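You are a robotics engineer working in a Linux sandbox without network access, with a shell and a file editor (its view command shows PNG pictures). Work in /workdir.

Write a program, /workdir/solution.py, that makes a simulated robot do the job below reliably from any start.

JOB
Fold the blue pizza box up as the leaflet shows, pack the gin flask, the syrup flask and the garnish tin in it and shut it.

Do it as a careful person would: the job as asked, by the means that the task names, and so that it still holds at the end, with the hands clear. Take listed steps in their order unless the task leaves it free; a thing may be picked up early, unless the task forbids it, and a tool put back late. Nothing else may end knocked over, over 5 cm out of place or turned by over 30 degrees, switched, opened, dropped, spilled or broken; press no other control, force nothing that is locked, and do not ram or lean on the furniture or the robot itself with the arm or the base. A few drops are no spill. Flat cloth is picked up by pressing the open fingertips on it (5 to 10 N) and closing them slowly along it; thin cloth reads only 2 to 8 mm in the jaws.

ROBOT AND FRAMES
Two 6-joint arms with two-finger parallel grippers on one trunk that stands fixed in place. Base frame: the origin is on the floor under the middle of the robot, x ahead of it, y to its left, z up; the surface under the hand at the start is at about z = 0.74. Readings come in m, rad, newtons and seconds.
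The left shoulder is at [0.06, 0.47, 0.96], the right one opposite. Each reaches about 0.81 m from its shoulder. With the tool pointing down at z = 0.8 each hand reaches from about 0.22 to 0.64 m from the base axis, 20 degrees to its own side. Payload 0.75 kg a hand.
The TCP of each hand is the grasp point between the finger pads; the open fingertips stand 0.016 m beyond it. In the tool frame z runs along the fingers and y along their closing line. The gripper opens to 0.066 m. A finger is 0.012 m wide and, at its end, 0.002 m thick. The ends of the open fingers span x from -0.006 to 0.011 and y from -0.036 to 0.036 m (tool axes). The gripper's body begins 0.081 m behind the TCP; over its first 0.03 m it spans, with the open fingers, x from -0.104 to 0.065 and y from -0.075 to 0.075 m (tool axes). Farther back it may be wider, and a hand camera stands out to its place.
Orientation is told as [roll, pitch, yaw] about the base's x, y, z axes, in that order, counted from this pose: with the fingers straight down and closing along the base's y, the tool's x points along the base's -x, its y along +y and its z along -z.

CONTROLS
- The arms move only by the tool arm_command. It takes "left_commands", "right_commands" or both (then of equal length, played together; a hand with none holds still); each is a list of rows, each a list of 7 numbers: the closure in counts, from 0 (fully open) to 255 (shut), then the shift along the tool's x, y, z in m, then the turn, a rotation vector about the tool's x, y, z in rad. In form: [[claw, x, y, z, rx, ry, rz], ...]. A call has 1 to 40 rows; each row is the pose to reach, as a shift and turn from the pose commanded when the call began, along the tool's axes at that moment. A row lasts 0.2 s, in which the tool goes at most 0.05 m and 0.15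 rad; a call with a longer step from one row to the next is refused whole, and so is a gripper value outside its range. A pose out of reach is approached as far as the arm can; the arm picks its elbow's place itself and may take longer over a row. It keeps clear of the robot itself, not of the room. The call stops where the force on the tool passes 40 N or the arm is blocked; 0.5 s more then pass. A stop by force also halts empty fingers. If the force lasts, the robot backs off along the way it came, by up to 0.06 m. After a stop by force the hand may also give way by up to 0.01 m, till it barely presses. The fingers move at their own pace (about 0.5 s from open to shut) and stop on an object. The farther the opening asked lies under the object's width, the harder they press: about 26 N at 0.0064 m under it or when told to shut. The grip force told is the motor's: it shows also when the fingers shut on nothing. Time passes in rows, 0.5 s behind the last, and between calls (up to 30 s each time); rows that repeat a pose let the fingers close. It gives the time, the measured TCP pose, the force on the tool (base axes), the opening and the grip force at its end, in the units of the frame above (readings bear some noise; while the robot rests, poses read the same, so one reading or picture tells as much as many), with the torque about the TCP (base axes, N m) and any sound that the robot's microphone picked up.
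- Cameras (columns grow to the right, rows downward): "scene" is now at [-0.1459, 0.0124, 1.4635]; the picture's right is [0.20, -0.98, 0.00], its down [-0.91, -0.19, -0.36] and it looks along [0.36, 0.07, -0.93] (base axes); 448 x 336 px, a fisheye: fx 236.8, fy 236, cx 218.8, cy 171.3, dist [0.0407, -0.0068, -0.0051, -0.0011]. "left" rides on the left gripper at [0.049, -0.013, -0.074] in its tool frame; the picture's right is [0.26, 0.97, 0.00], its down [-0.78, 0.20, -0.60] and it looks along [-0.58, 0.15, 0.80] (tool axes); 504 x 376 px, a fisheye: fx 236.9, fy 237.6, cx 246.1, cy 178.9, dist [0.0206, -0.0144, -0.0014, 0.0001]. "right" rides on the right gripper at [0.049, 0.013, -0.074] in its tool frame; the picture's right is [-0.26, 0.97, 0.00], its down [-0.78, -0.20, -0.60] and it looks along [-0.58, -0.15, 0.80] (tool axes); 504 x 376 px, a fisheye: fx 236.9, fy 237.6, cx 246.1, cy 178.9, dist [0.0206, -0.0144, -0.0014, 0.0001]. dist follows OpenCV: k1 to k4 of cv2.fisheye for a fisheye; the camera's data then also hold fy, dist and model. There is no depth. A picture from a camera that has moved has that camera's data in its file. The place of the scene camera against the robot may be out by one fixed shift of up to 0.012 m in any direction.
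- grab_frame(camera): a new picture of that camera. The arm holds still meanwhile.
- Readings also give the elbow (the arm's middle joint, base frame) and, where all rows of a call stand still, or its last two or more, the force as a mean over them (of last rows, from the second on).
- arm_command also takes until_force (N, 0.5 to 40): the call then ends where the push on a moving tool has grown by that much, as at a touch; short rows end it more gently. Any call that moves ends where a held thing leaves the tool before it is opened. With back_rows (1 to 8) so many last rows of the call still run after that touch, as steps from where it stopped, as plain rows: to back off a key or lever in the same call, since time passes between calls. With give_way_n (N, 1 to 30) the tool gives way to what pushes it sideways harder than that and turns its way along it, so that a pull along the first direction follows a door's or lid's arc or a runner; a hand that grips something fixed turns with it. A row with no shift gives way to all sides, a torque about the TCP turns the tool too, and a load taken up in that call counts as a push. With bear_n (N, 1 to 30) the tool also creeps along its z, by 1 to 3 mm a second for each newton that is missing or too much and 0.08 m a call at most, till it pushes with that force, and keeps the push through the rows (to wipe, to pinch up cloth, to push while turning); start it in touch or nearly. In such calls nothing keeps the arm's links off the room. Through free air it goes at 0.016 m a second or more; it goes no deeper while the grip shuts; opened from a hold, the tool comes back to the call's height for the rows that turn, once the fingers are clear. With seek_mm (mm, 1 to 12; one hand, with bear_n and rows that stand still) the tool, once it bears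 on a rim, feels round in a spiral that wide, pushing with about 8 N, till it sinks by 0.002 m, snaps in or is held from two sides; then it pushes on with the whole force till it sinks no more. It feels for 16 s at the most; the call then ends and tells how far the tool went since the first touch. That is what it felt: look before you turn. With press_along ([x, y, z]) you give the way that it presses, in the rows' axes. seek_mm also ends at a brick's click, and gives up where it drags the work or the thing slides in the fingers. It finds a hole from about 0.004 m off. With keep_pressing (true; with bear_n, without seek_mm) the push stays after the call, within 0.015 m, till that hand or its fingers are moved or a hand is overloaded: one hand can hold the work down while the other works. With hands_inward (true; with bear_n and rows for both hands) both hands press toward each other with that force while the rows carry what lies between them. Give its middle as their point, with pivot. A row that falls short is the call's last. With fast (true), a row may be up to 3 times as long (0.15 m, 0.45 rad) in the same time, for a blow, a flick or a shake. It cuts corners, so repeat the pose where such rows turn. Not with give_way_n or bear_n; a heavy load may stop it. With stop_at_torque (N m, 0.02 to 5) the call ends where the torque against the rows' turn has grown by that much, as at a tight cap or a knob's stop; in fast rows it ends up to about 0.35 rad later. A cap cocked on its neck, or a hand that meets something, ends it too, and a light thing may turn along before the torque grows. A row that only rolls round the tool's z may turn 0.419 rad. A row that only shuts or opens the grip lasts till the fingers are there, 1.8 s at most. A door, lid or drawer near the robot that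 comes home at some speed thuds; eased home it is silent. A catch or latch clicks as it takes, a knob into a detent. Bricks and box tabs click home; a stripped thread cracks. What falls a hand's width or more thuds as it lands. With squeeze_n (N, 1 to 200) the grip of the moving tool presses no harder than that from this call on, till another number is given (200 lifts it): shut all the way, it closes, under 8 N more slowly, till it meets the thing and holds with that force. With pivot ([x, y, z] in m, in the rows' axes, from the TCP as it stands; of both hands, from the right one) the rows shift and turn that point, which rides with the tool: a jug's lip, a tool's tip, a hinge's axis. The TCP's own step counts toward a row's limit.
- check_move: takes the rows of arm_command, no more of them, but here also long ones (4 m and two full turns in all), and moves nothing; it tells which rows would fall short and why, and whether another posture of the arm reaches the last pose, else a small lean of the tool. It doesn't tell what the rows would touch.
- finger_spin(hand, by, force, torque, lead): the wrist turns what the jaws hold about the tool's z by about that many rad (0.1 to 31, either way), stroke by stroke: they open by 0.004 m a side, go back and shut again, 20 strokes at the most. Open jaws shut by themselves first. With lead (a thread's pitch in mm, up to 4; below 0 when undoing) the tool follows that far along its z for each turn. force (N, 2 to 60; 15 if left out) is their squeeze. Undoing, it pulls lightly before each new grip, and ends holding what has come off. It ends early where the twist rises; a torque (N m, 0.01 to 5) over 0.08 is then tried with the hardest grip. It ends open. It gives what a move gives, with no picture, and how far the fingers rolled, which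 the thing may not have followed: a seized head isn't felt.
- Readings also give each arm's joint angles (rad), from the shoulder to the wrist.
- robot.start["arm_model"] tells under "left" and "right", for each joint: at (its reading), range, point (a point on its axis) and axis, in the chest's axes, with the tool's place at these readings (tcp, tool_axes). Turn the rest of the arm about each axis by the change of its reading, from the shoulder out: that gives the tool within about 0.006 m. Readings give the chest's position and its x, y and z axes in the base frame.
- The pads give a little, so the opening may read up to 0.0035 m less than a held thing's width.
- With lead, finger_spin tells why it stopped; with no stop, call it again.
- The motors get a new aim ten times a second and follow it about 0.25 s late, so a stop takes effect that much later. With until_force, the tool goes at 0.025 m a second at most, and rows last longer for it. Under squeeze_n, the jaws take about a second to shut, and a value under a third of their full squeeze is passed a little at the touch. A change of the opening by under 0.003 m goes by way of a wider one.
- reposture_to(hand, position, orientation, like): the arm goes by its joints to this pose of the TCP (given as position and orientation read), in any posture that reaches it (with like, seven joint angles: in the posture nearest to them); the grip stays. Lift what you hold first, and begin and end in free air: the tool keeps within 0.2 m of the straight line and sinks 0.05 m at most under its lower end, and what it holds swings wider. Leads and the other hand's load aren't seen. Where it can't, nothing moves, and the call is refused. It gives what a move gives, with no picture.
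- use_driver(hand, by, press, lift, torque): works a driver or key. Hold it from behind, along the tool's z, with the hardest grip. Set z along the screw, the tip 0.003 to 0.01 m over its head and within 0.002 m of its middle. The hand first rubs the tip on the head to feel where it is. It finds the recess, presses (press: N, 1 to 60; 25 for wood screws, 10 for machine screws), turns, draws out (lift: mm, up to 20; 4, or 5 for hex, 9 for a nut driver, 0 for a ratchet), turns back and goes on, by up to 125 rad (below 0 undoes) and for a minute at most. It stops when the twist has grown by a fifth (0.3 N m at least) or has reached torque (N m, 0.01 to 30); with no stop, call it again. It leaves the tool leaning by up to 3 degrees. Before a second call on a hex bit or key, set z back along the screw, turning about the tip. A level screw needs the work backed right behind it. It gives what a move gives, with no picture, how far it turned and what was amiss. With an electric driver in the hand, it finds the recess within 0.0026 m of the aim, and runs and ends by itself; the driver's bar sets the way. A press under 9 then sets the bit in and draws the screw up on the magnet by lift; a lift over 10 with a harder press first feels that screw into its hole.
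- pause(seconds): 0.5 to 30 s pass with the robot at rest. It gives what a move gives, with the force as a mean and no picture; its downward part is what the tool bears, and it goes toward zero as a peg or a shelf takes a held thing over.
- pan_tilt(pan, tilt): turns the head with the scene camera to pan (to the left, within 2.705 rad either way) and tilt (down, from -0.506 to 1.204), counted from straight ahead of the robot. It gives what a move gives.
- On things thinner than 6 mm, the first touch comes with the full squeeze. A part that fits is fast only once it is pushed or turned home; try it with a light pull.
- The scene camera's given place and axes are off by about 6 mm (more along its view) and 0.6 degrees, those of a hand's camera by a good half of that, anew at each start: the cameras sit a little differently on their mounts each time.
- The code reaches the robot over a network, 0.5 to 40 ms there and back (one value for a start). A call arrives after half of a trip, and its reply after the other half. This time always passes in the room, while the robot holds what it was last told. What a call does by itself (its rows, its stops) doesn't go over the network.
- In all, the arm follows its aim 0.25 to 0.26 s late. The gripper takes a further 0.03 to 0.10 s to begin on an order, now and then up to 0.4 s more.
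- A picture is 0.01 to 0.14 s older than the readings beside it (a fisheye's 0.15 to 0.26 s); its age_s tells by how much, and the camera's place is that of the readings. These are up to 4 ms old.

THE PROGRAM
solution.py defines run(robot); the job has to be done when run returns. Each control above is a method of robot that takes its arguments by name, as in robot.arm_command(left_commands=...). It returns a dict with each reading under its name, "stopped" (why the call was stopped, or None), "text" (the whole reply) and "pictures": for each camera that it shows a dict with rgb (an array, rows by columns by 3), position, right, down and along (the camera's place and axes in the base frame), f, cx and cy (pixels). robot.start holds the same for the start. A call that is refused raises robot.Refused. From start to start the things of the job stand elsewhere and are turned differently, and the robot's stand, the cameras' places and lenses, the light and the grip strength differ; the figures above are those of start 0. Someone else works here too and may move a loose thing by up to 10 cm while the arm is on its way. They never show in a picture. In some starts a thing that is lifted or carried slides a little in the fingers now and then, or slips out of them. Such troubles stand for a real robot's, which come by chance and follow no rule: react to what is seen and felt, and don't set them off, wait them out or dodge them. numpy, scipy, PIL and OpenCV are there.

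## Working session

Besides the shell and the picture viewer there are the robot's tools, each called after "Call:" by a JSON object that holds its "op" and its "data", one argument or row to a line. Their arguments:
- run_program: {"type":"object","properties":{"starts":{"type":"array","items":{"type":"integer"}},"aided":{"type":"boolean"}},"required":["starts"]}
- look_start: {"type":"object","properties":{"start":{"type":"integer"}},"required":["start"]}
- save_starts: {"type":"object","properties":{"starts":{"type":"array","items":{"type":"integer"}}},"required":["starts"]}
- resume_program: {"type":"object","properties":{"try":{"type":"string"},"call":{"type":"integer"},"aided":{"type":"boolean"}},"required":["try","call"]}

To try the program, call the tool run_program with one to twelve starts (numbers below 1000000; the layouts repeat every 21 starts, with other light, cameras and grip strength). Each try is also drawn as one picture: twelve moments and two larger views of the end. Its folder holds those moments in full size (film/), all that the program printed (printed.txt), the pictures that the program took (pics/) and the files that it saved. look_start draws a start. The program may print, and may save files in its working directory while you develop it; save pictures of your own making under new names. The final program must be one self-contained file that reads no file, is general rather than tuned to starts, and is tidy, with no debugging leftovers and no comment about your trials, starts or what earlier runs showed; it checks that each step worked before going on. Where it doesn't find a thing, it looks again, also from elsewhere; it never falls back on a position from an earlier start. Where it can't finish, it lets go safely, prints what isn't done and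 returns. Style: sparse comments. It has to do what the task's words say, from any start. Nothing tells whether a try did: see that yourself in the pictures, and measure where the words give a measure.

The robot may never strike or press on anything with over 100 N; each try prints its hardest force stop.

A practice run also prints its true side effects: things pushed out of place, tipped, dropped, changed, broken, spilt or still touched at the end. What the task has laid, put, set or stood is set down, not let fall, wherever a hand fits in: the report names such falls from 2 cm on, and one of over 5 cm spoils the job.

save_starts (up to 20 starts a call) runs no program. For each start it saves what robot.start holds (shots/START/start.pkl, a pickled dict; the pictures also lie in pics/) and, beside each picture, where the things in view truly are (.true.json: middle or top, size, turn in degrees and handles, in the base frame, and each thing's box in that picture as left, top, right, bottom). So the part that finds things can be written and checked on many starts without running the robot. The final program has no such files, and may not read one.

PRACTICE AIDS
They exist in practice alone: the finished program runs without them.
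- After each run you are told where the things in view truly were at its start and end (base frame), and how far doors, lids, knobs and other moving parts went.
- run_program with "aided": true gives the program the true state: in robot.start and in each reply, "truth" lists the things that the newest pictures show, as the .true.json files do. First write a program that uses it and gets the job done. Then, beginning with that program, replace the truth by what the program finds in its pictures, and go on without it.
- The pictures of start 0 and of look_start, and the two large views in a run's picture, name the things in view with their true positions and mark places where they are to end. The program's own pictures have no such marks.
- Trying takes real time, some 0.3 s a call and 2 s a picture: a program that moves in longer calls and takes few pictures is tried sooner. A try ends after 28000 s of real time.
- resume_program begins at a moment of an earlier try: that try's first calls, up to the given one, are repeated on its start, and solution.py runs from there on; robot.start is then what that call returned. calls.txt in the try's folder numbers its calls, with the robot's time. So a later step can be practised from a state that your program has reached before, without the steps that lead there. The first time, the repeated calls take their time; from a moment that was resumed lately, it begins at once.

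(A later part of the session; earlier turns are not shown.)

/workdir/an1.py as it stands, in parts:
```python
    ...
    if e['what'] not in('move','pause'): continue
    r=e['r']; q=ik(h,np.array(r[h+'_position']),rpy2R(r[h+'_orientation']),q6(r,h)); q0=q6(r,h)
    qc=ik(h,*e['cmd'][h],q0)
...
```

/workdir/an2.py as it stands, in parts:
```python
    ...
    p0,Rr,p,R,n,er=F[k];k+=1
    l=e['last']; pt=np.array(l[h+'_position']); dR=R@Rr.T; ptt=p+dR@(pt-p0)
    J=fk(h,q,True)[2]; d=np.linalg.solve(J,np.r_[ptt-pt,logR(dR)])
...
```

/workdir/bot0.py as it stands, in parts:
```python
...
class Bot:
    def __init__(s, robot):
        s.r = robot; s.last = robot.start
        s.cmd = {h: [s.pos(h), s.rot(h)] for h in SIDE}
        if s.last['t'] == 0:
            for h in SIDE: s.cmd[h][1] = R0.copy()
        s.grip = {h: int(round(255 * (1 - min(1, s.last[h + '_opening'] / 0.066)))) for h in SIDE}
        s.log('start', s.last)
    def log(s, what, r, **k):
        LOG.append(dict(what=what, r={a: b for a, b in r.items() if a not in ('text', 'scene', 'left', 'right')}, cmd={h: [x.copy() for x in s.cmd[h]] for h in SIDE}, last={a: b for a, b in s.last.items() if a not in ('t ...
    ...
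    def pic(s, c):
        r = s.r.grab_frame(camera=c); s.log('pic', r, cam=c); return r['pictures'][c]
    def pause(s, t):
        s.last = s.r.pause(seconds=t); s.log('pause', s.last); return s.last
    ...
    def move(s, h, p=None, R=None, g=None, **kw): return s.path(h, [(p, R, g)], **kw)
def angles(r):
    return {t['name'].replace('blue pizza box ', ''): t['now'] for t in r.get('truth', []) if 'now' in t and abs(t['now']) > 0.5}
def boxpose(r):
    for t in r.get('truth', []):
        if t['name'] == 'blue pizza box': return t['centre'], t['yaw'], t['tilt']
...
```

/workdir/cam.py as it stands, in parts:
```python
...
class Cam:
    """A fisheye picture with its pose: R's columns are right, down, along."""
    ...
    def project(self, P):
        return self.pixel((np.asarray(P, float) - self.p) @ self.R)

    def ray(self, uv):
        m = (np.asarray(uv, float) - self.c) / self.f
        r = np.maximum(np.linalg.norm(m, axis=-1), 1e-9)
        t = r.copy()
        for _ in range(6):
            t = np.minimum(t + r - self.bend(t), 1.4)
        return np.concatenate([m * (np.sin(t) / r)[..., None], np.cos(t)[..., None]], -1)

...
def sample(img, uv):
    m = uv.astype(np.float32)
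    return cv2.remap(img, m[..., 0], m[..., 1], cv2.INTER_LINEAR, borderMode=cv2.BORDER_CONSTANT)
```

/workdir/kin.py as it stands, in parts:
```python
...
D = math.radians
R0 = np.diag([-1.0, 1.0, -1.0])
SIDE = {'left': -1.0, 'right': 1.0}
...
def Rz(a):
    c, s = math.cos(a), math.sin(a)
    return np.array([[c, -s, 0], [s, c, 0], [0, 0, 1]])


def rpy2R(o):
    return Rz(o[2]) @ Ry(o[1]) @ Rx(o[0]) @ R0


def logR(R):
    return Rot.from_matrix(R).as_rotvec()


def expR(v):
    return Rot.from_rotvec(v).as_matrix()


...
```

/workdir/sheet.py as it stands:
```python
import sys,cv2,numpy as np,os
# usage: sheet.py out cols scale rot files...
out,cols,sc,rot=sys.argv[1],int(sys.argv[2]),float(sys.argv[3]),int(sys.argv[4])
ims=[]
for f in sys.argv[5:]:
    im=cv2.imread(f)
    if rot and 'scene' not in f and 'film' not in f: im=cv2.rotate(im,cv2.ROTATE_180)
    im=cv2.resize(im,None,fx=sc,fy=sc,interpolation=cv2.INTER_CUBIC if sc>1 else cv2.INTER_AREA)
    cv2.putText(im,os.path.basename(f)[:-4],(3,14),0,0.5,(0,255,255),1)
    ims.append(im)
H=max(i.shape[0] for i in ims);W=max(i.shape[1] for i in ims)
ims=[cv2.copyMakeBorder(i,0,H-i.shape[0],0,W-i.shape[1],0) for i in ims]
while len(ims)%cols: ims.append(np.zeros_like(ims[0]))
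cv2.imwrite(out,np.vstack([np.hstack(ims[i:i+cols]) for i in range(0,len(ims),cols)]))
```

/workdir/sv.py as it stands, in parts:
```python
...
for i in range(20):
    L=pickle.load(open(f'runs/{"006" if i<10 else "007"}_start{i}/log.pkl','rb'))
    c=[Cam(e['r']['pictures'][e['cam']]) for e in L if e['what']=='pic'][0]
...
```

View /workdir/v/a.png

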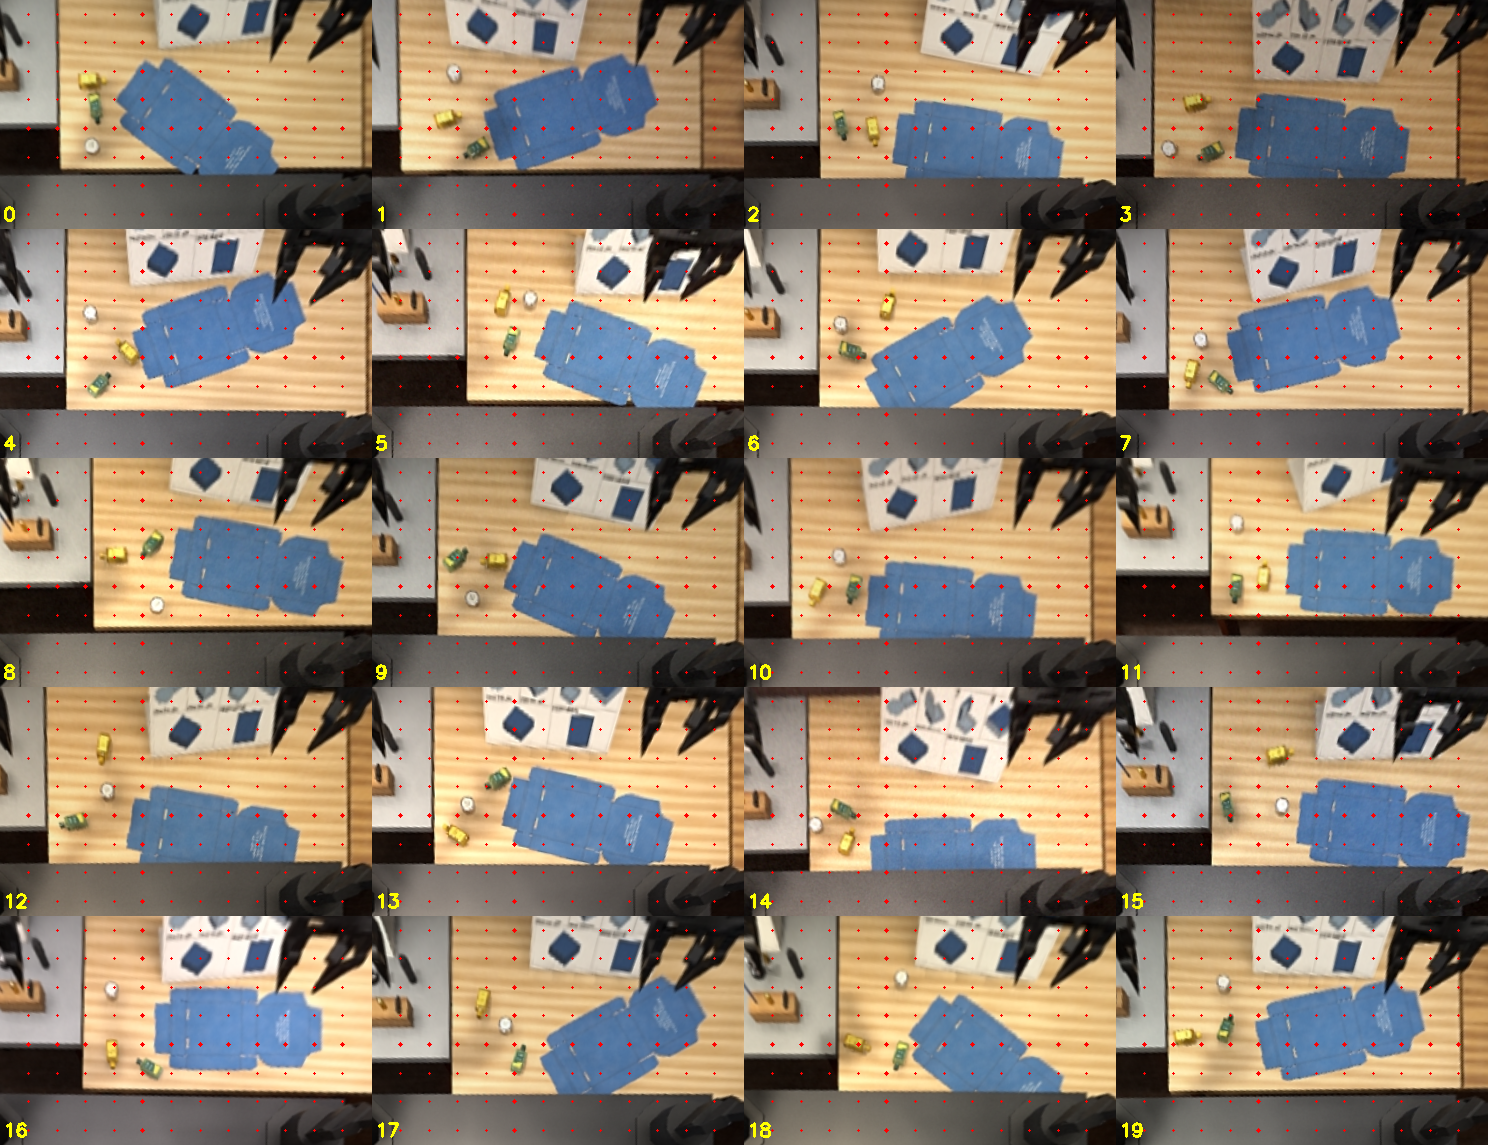

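```bash
cd /workdir
cat > e.py <<'EOF'
def tool(head, tilt, yaw):
    # fingers lean `tilt` toward heading `head`; yaw = turn about the fingers
    a = Rz(head) @ [0, -1, 0]
    return expR(a * tilt) @ Rz(yaw) @ R0
def tcp(tip, R, y=0.0): return np.array(tip) - R @ [0, y, 0.016]
def main(b):
    RB = Rz(D(-6.1)); PB = np.array([0.352, -0.12, 0.74])
    W = lambda x, y, z: PB + RB @ np.array([x, y, z]) / 1000
    b.last = b.r.pan_tilt(pan=-0.2, tilt=0.95)
    RL = tool(D(-65), D(35), D(-65))
    b.move('right', [0.40, -0.25, 0.95], R0)
    b.move('left', tcp(W(-20, 50, 100), RL), RL, g=255)
    b.move('left', tcp(W(-20, 50, 15), RL), RL)
    for z in (5, 0, -5, -10, -15): b.move('left', tcp(W(-20, 50, z), RL), RL)
    b.pic('left')
    RR = tool(D(174), D(8), D(84))
    print(RR)
    b.move('right', tcp(W(158, -30, 60), RR, -0.033), RR, g=0)
    b.move('right', tcp(W(158, -30, 10), RR, -0.033), RR)
    b.pic('right')
    for z in (0, -5, -10): b.move('right', tcp(W(158, -30, z), RR, -0.033), RR)
    for x in (150, 145, 140, 135):
        b.move('right', tcp(W(x, -30, -8), RR, -0.033), RR); print(boxpose(b.last), angles(b.last))
    b.pic('right')
    for x, z in ((135, 0), (135, 8), (134, 15), (131, 22), (125, 28), (115, 32), (100, 35), (90, 35)):
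        b.move('right', tcp(W(x, -30, z), RR, -0.033), RR); print(boxpose(b.last), angles(b.last))
    b.pic('right'); b.pic('scene'); print(angles(b.last))
    for x, z in ((130, 35), (80, 35), (130, 35), (70, 30), (130, 35), (60, 22), (130, 35)):
        b.move('right', tcp(W(x, -30, z), RR, -0.033), RR); print(boxpose(b.last), angles(b.last))
    for k in range(3): print(angles(b.pause(5)))
    b.pic('right'); b.pic('left')
EOF
cat kin.py bot0.py e.py > solution.py
```

```text
(no output)
```

Call:
{"op": "run_program", "data": {
  "starts": [3],
  "aided": true
}}

```text
start 3: the program ran to its end; ended at 47 s after 43 calls; force stops 0; side effects: kit is still touched; picture: runs/008_start3/film.png
truly, at the start (base frame, m): blue pizza box middle [0.352, -0.12, 0.741], turned 174.0 degrees; gin flask middle [0.299, 0.174, 0.751], turned 25.0 degrees; blue pizza box inside top [0.352, -0.122, 0.743], turned 174.0 degrees; syrup flask middle [0.469, 0.218, 0.751], turned -167.0 degrees; garnish tin middle [0.309, 0.311, 0.752], turned 52.0 degrees; blue pizza box front wall middle [0.365, 0.002, 0.741], turned to -0.0 degrees (shut 90.0, open 0.0); blue pizza box right side middle [0.236, -0.108, 0.741], turned to 0.0 degrees (shut 90.0, open 0.0); blue pizza box left side middle [0.469, -0.132, 0.741], turned to 0.0 degrees (shut 90.0, open 0.0); blue pizza box wall top middle [0.368, 0.03, 0.741], turned to -0.0 degrees (shut 90.0, open 0.0); blue pizza box back wall middle [0.34, -0.242, 0.741], turned to -0.0 degrees (shut 90.0, open 0.0); blue pizza box right front ear middle [0.248, 0.014, 0.741], turned to -0.0 degrees (shut 90.0, open 0.0); blue pizza box inner wall middle [0.371, 0.059, 0.741], turned to 0.0 degrees (shut 90.0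, open 0.0); blue pizza box left front ear middle [0.481, -0.01, 0.741], turned to -0.0 degrees (shut 90.0, open 0.0); blue pizza box right back ear middle [0.223, -0.229, 0.741], turned to 0.0 degrees (shut 90.0, open 0.0); blue pizza box left back ear middle [0.456, -0.253, 0.741], turned to 0.0 degrees (shut 90.0, open 0.0); leaflet middle [0.643, -0.186, 0.873], turned -92.0 degrees
truly, at the end (base frame, m): blue pizza box middle [0.347, -0.136, 0.741], turned 168.0 degrees; gin flask middle [0.299, 0.174, 0.751], turned 25.0 degrees; blue pizza box inside top [0.346, -0.138, 0.743], turned 168.0 degrees; syrup flask middle [0.469, 0.218, 0.751], turned -167.0 degrees; garnish tin middle [0.309, 0.311, 0.752], turned 52.0 degrees; blue pizza box left side middle [0.461, -0.16, 0.742], turned to 0.3 degrees (shut 90.0, open 0.0); blue pizza box front wall middle [0.371, -0.016, 0.742], turned to 0.0 degrees (shut 90.0, open 0.0); blue pizza box wall top middle [0.377, 0.012, 0.742], turned to -0.0 degrees (shut 90.0, open 0.0); blue pizza box right front ear middle [0.257, 0.007, 0.742], turned to 0.0 degrees (shut 90.0, open 0.0); blue pizza box right side middle [0.232, -0.113, 0.742], turned to 0.2 degrees (shut 90.0, open 0.0); blue pizza box inner wall middle [0.383, 0.04, 0.742], turned to -0.0 degrees (shut 90.0, open 0.0); blue pizza box left back ear middle [0.437, -0.279, 0.742], turned to 0.2 degrees (shut 90.0, open 0.0); blue pizza box left front ear middle [0.486, -0.04, 0.742], turned to 0.0 degrees (shut 90.0, open 0.0); blue pizza box back wall middle [0.322, -0.256, 0.741], turned to 0.0 degrees (shut 90.0, open 0.0); leaflet middle [0.643, -0.186, 0.873], turned -92.0 degrees; blue pizza box right back ear middle [0.208, -0.232, 0.742], turned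 to 0.0 degrees (shut 90.0, open 0.0)
truly, parts that move: blue pizza box front wall turns from 90 (shut) to 0 (open) degrees: -0 at the start, -0 to -0 on the way, 0 at the end; blue pizza box right side turns from 90 (shut) to 0 (open) degrees: 0 at the start, 0 to 0.2 on the way, 0.2 at the end; blue pizza box left side turns from 90 (shut) to 0 (open) degrees: 0 at the start, 0 to 14.4 on the way, 0.3 at the end; blue pizza box wall top turns from 90 (shut) to 0 (open) degrees: -0 at the start, -0 to -0 on the way, -0 at the end; blue pizza box back wall turns from 90 (shut) to 0 (open) degrees: -0 at the start, -0 to -0 on the way, 0 at the end; blue pizza box right front ear turns from 90 (shut) to 0 (open) degrees: -0 at the start, -0 to -0 on the way, 0 at the end; blue pizza box inner wall turns from 90 (shut) to 0 (open) degrees: 0 at the start, 0 to 0 on the way, -0 at the end; blue pizza box left front ear turns from 90 (shut) to 0 (open) degrees: -0 at the start, -0 to -0 on the way, 0 at the end
0) {}
17.8 r cmd [ 457.7 -161.5  752.4] err [10.9 -2.8  7.7] [ 0.4 -1.2 -0.3] F [20.8, 10.9, 4.4] op 0.066  
([0.357, -0.13, 0.741], 174.0, 0) {}
18.5 r cmd [ 452.8 -161.   752.4] err [12.7 -3.6  7.8] [ 0.5 -1.4 -0.3] F [23.6, 10.2, 2.3] op 0.066  
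([0.357, -0.13, 0.741], 174.0, 0) {}
19.2 r cmd [ 452.8 -161.   760.4] err [11.4 -5.4 -0. ] [ 0.1 -1.1 -0.3] F [21.5, 8.7, -1.0] op 0.066  
([0.356, -0.131, 0.741], 173.0, 0) {}
19.9 r cmd [ 452.8 -161.   768.4] err [ 8.  -9.1 -7.6] [-0.7 -0.3 -0.6] F [23.1, 7.6, -7.0] op 0.066  
([0.354, -0.132, 0.741], 172.0, 0) {}
20.6 r cmd [ 451.8 -160.9  775.4] err [  6.7 -11.3 -11.7] [-1.3  0.2 -0.8] F [22.1, 6.7, -9.2] op 0.066  
([0.352, -0.133, 0.741], 171.0, 0) {'left side': 3.5}
21.3 r cmd [ 448.8 -160.6  782.4] err [  7.5 -13.6 -12.9] [-1.5  0.4 -1.2] F [22.9, 5.9, -10.7] op 0.066  
([0.351, -0.134, 0.741], 171.0, 0) {'left side': 9.6}
22.1 r cmd [ 442.8 -159.9  788.4] err [  9.5 -17.3 -14.6] [-1.8  0.6 -1.6] F [24.6, 4.8, -10.1] op 0.066  
([0.348, -0.135, 0.741], 170.0, 0) {'left side': 14.4}
22.8 r cmd [ 432.9 -158.9  792.4] err [ -3.5  -4.3 -12.2] [-1.2  1.5 -0. ] F [14.9, 10.9, -7.0] op 0.066  
([0.346, -0.136, 0.741], 168.0, 0) {}
23.5 r cmd [ 418.  -157.3  795.4] err [ -3.7  -4.3 -11.1] [-1.3  1.5  0.1] F [14.6, 10.9, -5.6] op 0.066  
([0.346, -0.136, 0.741], 168.0, 0) {}
24.2 r cmd [ 408.  -156.2  795.4] err [ -3.4  -4.5 -10.8] [-1.3  1.5  0.1] F [13.4, 10.9, -6.8] op 0.066  
([0.346, -0.136, 0.741], 168.0, 0) {}
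{}
25.1 r cmd [ 447.8 -160.5  795.4] err [-3.4 -0.5  3.8] [-0.1  0.2 -0.2] F [-13.7, -10.1, 2.4] op 0.066  
([0.346, -0.136, 0.741], 168.0, 0) {}
26.0 r cmd [ 398.1 -155.1  795.4] err [ -2.5  -3.3 -10. ] [-1.3  1.5  0.2] F [13.4, 10.9, -5.1] op 0.066  
([0.346, -0.136, 0.741], 168.0, 0) {}
27.0 r cmd [ 447.8 -160.5  795.4] err [-4.4 -0.2  4.3] [-0.1  0.2 -0.2] F [-12.9, -10.4, 1.5] op 0.066  
([0.346, -0.136, 0.741], 168.0, 0) {}
27.9 r cmd [ 388.1 -154.1  790.4] err [ -2.6  -3.3 -10. ] [-1.3  1.5  0.2] F [12.2, 10.6, -6.6] op 0.066  
([0.346, -0.136, 0.741], 168.0, 0) {}
28.8 r cmd [ 447.8 -160.5  795.4] err [-3.6 -1.   3.8] [-0.1  0.2 -0.2] F [-13.8, -9.6, 2.6] op 0.066  
([0.346, -0.136, 0.741], 168.0, 0) {}
29.7 r cmd [ 378.2 -153.   782.4] err [-1.6 -4.8 -9.8] [-1.3  1.5  0.2] F [11.9, 9.6, -6.9] op 0.066  
([0.346, -0.136, 0.741], 168.0, 0) {}
30.7 r cmd [ 447.8 -160.5  795.4] err [-1.8 -0.2  4.6] [-0.1  0.2 -0.2] F [-14.7, -10.9, 2.1] op 0.066  
([0.346, -0.136, 0.741], 168.0, 0) {}
{}
{}
{}
```

```bash
cd /workdir; head -26 runs/008_start3/printed.txt | cut -c1-150; python3 sheet.py v/a.png 3 1.1 1 $(ls runs/008_start3/pics/*.png | tail -n +4)
```

```text
2.7 r cmd [ 400. -250.  950.] err [-3.3  0.7 -6.1] [-1.   1.6  0. ] F [13.0, 8.4, 0.0] op 0.066  
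5.2 l cmd [333.5 -59.8 853.1] err [-1.2  8.4 -1.4] [1.4 0.1 0.4] F [-7.5, 14.0, 3.1] op 0.0  
6.3 l cmd [333.5 -59.8 768.1] err [-0.2  3.4  3.6] [ 0.4 -0.2 -0.3] F [-0.1, -1.7, 4.9] op 0.0  
7.0 l cmd [333.5 -59.8 758.1] err [-0.1  2.9  6.7] [ 0.1 -0.3 -0.1] F [-2.7, 3.3, 8.0] op 0.0  
7.7 l cmd [333.5 -59.8 753.1] err [ 0.7  1.8 11.6] [-0.2 -0.6 -0.1] F [-8.5, 13.7, 14.8] op 0.0  
8.4 l cmd [333.5 -59.8 748.1] err [ 1.9  0.  16.4] [-0.7 -0.8 -0. ] F [-8.2, 14.2, 16.6] op 0.0  
9.1 l cmd [333.5 -59.8 743.1] err [ 3.2 -2.7 21.3] [-1.2 -1.  -0. ] F [-8.5, 15.3, 20.0] op 0.0  
9.8 l cmd [333.5 -59.8 738.1] err [ 4.4 -4.6 26.1] [-1.8 -1.3 -0. ] F [-9.0, 16.9, 23.2] op 0.0  
[[-0.10452846 -0.98484328 -0.1384107 ]
 [-0.9945219   0.1035112   0.01454755]
 [-0.          0.1391731  -0.99026807]]
12.6 r cmd [ 475.6 -163.4  820.4] err [-1.8 -2.7  4.1] [-0.3  0.2 -0.4] F [-16.1, -10.3, 0.6] op 0.066  
13.5 r cmd [ 475.6 -163.4  770.4] err [-0.2  1.   8.1] [-0.  -0.1 -0.2] F [2.4, 1.6, 4.1] op 0.066  
14.2 r cmd [ 475.6 -163.4  760.4] err [-0.2  0.6  7.4] [-0.  -0.1 -0.2] F [0.3, 0.0, 4.7] op 0.066  
14.9 r cmd [ 475.6 -163.4  755.4] err [-0.1  0.6  6.7] [-0.  -0.1 -0.1] F [1.9, 1.1, 5.3] op 0.066  
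15.6 r cmd [ 475.6 -163.4  750.4] err [-0.   0.7 10.4] [-0.  -0.1 -0.2] F [-0.1, -0.2, 9.0] op 0.0654  
16.3 r cmd [ 467.7 -162.6  752.4] err [ 7.4 -0.5  7.9] [ 0.5 -1.  -0.3] F [20.3, 11.8, 4.2] op 0.066  
([0.357, -0.13, 0.741], 174.0, 0) {}
17.1 r cmd [ 462.7 -162.1  752.4] err [ 9.7 -1.5  7.9] [ 0.5 -1.2 -0.2] F [21.2, 11.0, 4.8] op 0.066  
([0.357, -0.13, 0.741], 174.0, 0) {}
17.8 r cmd [ 457.7 -161.5  752.4] err [10.9 -2.8  7.7] [ 0.4 -1.2 -0.3] F [20.8, 10.9, 4.4] op 0.066  
([0.357, -0.13, 0.741], 174.0, 0) {}
18.5 r cmd [ 452.8 -161.   752.4] err [12.7 -3.6  7.8] [ 0.5 -1.4 -0.3] F [23.6, 10.2, 2.3] op 0.066  
([0.357, -0.13, 0.741], 174.0, 0) {}
19.2 r cmd [ 452.8 -161.   760.4] err [11.4 -5.4 -0. ] [ 0.1 -1.1 -0.3] F [21.5, 8.7, -1.0] op 0.066  
([0.356, -0.131, 0.741], 173.0, 0) {}
```

View /workdir/v/a.png

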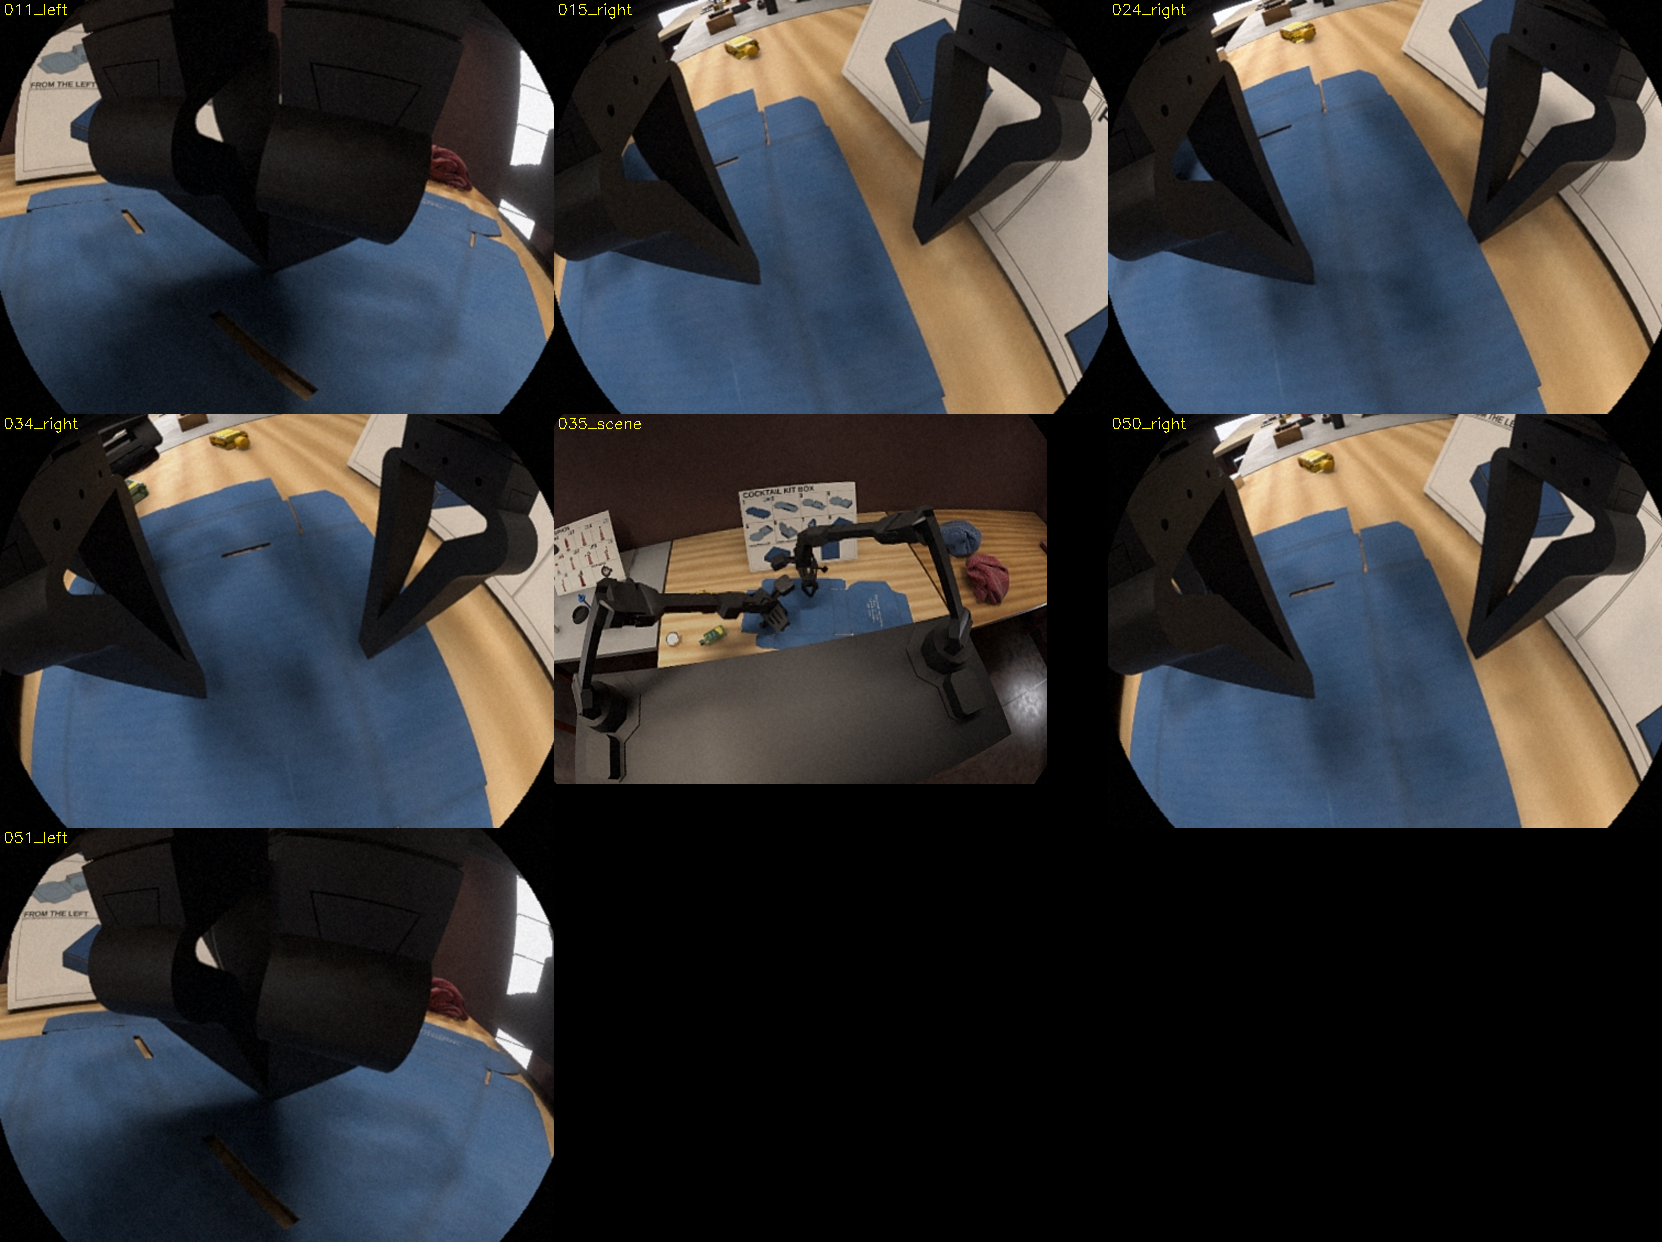

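```bash
cd /workdir
python3 -c "
import cv2,numpy as np
ims=[]
for i,c in ((0,'right'),(9,'right'),(0,'left'),(12,'left')):
    im=cv2.imread(f'shots/{i}/pics/000_{c}.png'); im=(255*(im/255.)**0.55).astype(np.uint8)
    im=cv2.resize(im[90:250,130:380],None,fx=3,fy=3,interpolation=cv2.INTER_CUBIC)
    for u in range(140,380,20): cv2.putText(im,str(u),((u-130)*3-12,12),0,0.35,(0,0,255),1); cv2.line(im,((u-130)*3+1,14),((u-130)*3+1,20),(0,0,255))
    for v in range(100,250,20): cv2.putText(im,str(v),(0,(v-90)*3+4),0,0.35,(0,0,255),1)
    ims.append(im)
cv2.imwrite('v/a.png',np.vstack([np.hstack(ims[:2]),np.hstack(ims[2:])]))
"
```

```text
(no output)
```

View /workdir/v/a.png

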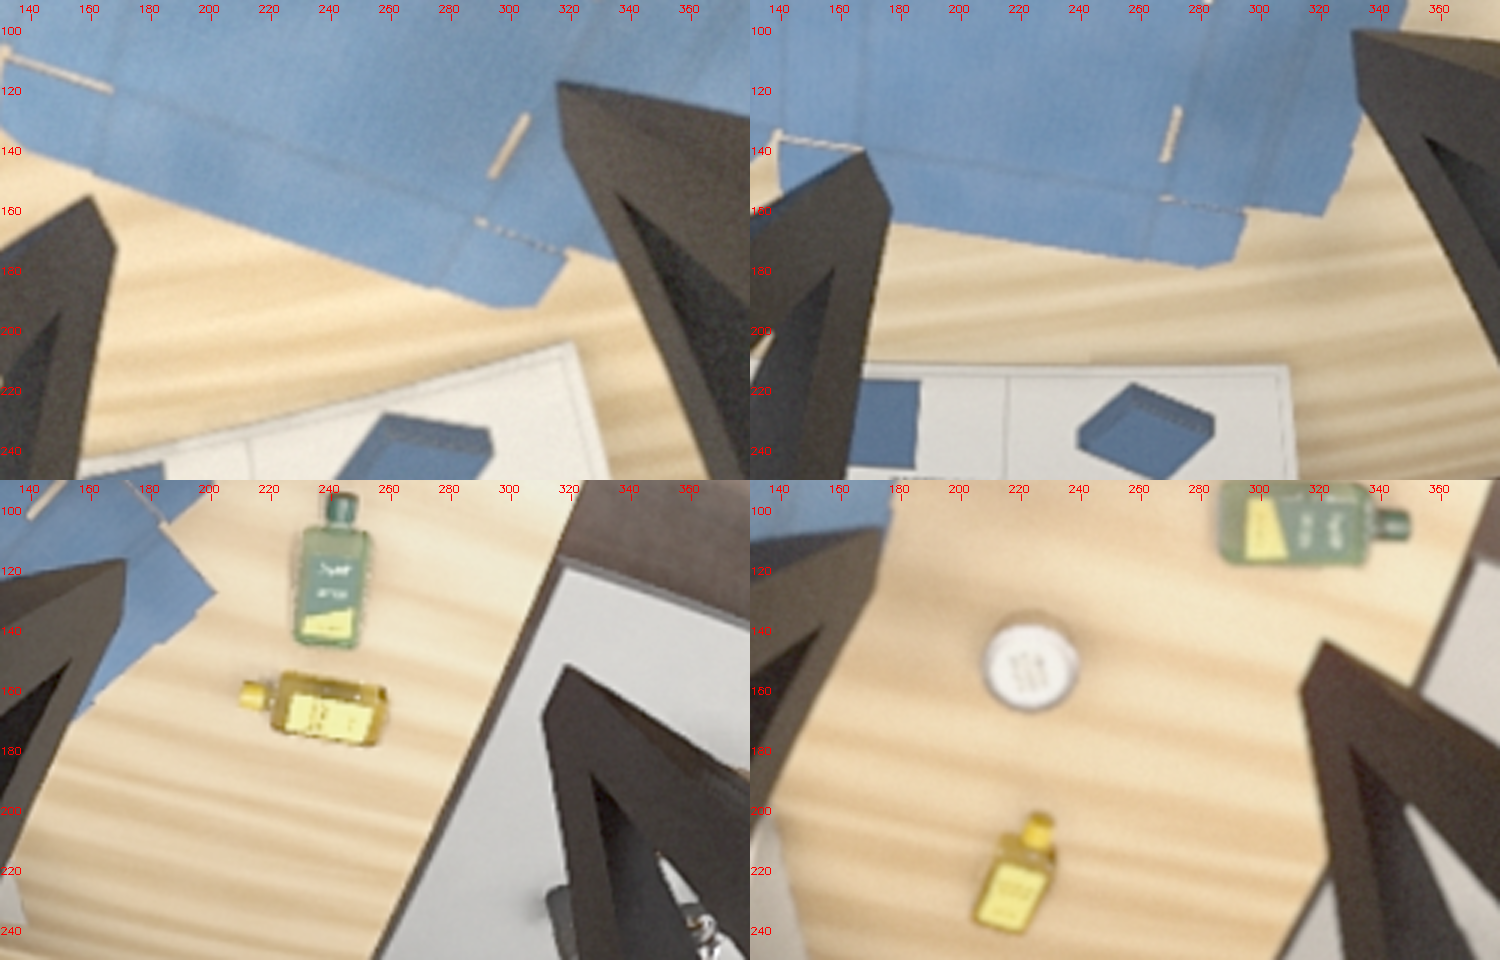

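```bash
cd /workdir; cat > tips.py <<'EOF'
exec(open('kin.py').read()); exec(open('cam.py').read())
import pickle
from scipy.optimize import least_squares
np.set_printoptions(suppress=True, linewidth=200, precision=2)
def edges(c,P,T,sgn,W):
    g=cv2.GaussianBlur(c.rgb.max(2).astype(np.float32),(0,0),0.6)
    uv=c.project(P); t=c.project(P+T*1e-4)-uv; n=np.c_[-t[:,1],t[:,0]]*sgn[:,None]; n/=np.linalg.norm(n,axis=1)[:,None]
    s=np.arange(-W-3,W+3.01,0.5); V=sample(g,uv[:,None]+n[:,None]*s[None,:,None])
    sc=(V[:,8:-4]-V[:,4:-8])*(V[:,:-12]<75)/(V[:,:-12]+20)
    i=np.argmax(sc,1); ar=np.arange(len(i)); prof=V[ar[:,None],i[:,None]+np.arange(13)]
    lo=prof[:,:2].mean(1); hi=prof[:,-2:].mean(1); ok=(hi-lo>30)&(lo<75)
    d=s[i]-0.25+0.5*np.clip((hi[:,None]-prof)/(hi-lo+1e-6)[:,None],0,1).sum(1)
    return uv+n*d[:,None],n,ok
def model(m):
    a,b,da,dc=m[0:3],m[3:6],np.r_[m[6:8],-1],np.r_[m[8:10],-1]
    P=[];T=[]
    for s in np.linspace(0.002,0.022,10): P.append(a+da*s);T.append(-da)
    for s in np.linspace(0.15,0.85,8): P.append(a+(b-a)*s);T.append((b-a)*100)
    for s in np.linspace(0.002,0.03,12): P.append(b+dc*s);T.append(dc)
    P=np.array(P);T=np.array(T)
    return np.r_[P,P*[1,-1,1]],np.r_[T,T*[1,-1,1]],np.r_[-np.ones(30),np.ones(30)]
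data=[]
for i in range(20):
    L=pickle.load(open(f'runs/{"006" if i<10 else "007"}_start{i}/log.pkl','rb'))
    for e in [L[0]]:
      for h in SIDE:
        c=Cam(e['r']['pictures'][h]); l=e['last']; R=rpy2R(l[h+'_orientation']); c.p=R.T@(c.p-l[h+'_position']); c.R=R.T@c.R
        data.append([h,i,c,c.p.copy(),c.R.copy(),np.zeros(6),l[h+'_opening']])
for h in SIDE:
    print(h,np.mean([d[3] for d in data if d[0]==h],0)*1000,np.std([d[3] for d in data if d[0]==h],0)*1000, np.std([d[2].c for d in data if d[0]==h],0), np.std([d[2].f for d in data if d[0]==h],0))
    print(np.round(np.mean([d[4] for d in data if d[0]==h],0),4).tolist(), np.std([logR(d[4]@data[h=='right'][4].T) for d in data if d[0]==h],0)*57.3)
c=data[1][2]
for uv in ((160,155),(168.5,172),(315.5,116.5),(317,138),(130,172),(157,240),(380,129),(367,250)):
    d=c.ray(np.array(uv,float))@c.R.T; y=0.033*np.sign(d[1]); print(uv,(c.p+d*(y-c.p[1])/d[1])*1000)
m=np.array([0.006,0.033,0.016,-0.006,0.033,0.016,0.25,0.3,-0.2,0.0])
def setc(d,x): d[2].p=d[3]+x[:3]; d[2].R=expR(x[3:])@d[4]
for it,W in enumerate((22,16,10,6,4,3,3,3,3)):
    P,T,sg=model(m); obs=[]
    for d in data:
        U,n,ok=edges(d[2],P,T,sg,W)
        def res(x): setc(d,x); return np.r_[((d[2].project(P)-U)*n).sum(1)[ok],x[:3]/0.002,x[3:]/0.005]
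        d[5]=least_squares(res,d[5],loss='cauchy',f_scale=max(0.7,W/5),x_scale=0.002).x; setc(d,d[5]); obs.append((U,n,ok))
    if it<1: continue
    def res(z):
        mm=m.copy(); mm[[0,2,3,6,7,8]]=z[:6]; mm[5]=mm[2]; PP=model(mm)[0]; out=[]
        for d,(U,n,ok) in zip(data,obs):
            x=d[5]+z[6:]*([1,1,1,1,1,1] if d[0]=='left' else [1,-1,1,-1,1,-1]); setc(d,x); out+=[((d[2].project(PP)-U)*n).sum(1)[ok],x[:3]/0.002,x[3:]/0.005]
        return np.concatenate(out)
    o=least_squares(res,np.r_[m[[0,2,3,6,7,8]],np.zeros(6)],loss='cauchy',x_scale=[.001]*3+[.05]*3+[0.002]*6); m[[0,2,3,6,7,8]]=o.x[:6]; m[5]=m[2]
    for d in data: d[5]=d[5]+o.x[6:]*([1,1,1,1,1,1] if d[0]=='left' else [1,-1,1,-1,1,-1]); setc(d,d[5])
    print(W,m[:6]*1000,m[6:].round(3).tolist(),np.median(np.abs(o.fun)))
X=np.array([d[5] for d in data]); print(X.mean(0)*1000,X.std(0)*1000,[int(o[2].sum()) for o in obs])
EOF
python3 tips.py
```

```text
left [ 48.55 -12.93 -72.19] [0.63 0.36 0.34] [0. 0.] [0. 0.]
[[0.2561, -0.7757, -0.5768], [0.9666, 0.2055, 0.1529], [-0.0001, -0.5968, 0.8024]] [0.06 0.06 0.07]
right [ 48.62  12.86 -73.93] [0.51 1.11 0.54] [0. 0.] [0. 0.]
[[-0.2558, -0.7757, -0.5769], [0.9667, -0.2053, -0.1525], [-0.0002, -0.5967, 0.8024]] [0.06 0.06 0.06]
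(160, 155) [ 12.66 -33.     3.33]
(168.5, 172) [  4.31 -33.     3.12]
(315.5, 116.5) [ 1.76 33.   27.75]
(317, 138) [-11.36  33.    30.53]
(130, 172) [ 20.08 -33.   -18.53]
(157, 240) [ -3.04 -33.   -26.55]
(380, 129) [ 25.42  33.   -35.27]
(367, 250) [-14.33  33.   -36.03]
16 [ -1.7   33.    14.49 -15.77  33.    14.49] [0.296, -0.098, -0.218, 0.0] 1.6669768436838985
10 [ -0.12  33.    14.71 -17.15  33.    14.71] [-0.014, -0.02, -0.219, 0.0] 0.4811652784761692
6 [  0.67  33.    15.11 -18.1   33.    15.11] [-0.211, 0.036, -0.192, 0.0] 0.26565300862435487
4 [  0.9   33.    15.18 -18.13  33.    15.18] [-0.298, 0.066, -0.206, 0.0] 0.1604977599656523
3 [  0.9   33.    15.09 -18.27  33.    15.09] [-0.336, 0.084, -0.203, 0.0] 0.11892302977297958
3 [  0.83  33.    15.04 -18.49  33.    15.04] [-0.352, 0.092, -0.193, 0.0] 0.10818238800938226
3 [  0.68  33.    14.88 -19.59  33.    14.88] [-0.36, 0.096, -0.147, 0.0] 0.10525444232867447
3 [  0.55  33.    14.68 -20.    33.    14.68] [-0.361, 0.097, -0.13, 0.0] 0.10490707485504731
[-1.07  2.8   1.95 11.03  0.   -0.03] [ 6.89  8.16  7.15 69.95  0.26  0.39] [20, 20, 11, 20, 21, 14, 20, 22, 29, 20, 30, 12, 20, 20, 28, 20, 10, 20, 10, 20, 13, 21, 11, 20, 21, 20, 24, 20, 20, 10, 21, 8, 16, 9, 21, 8, 28, 2, 28, 22]
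```

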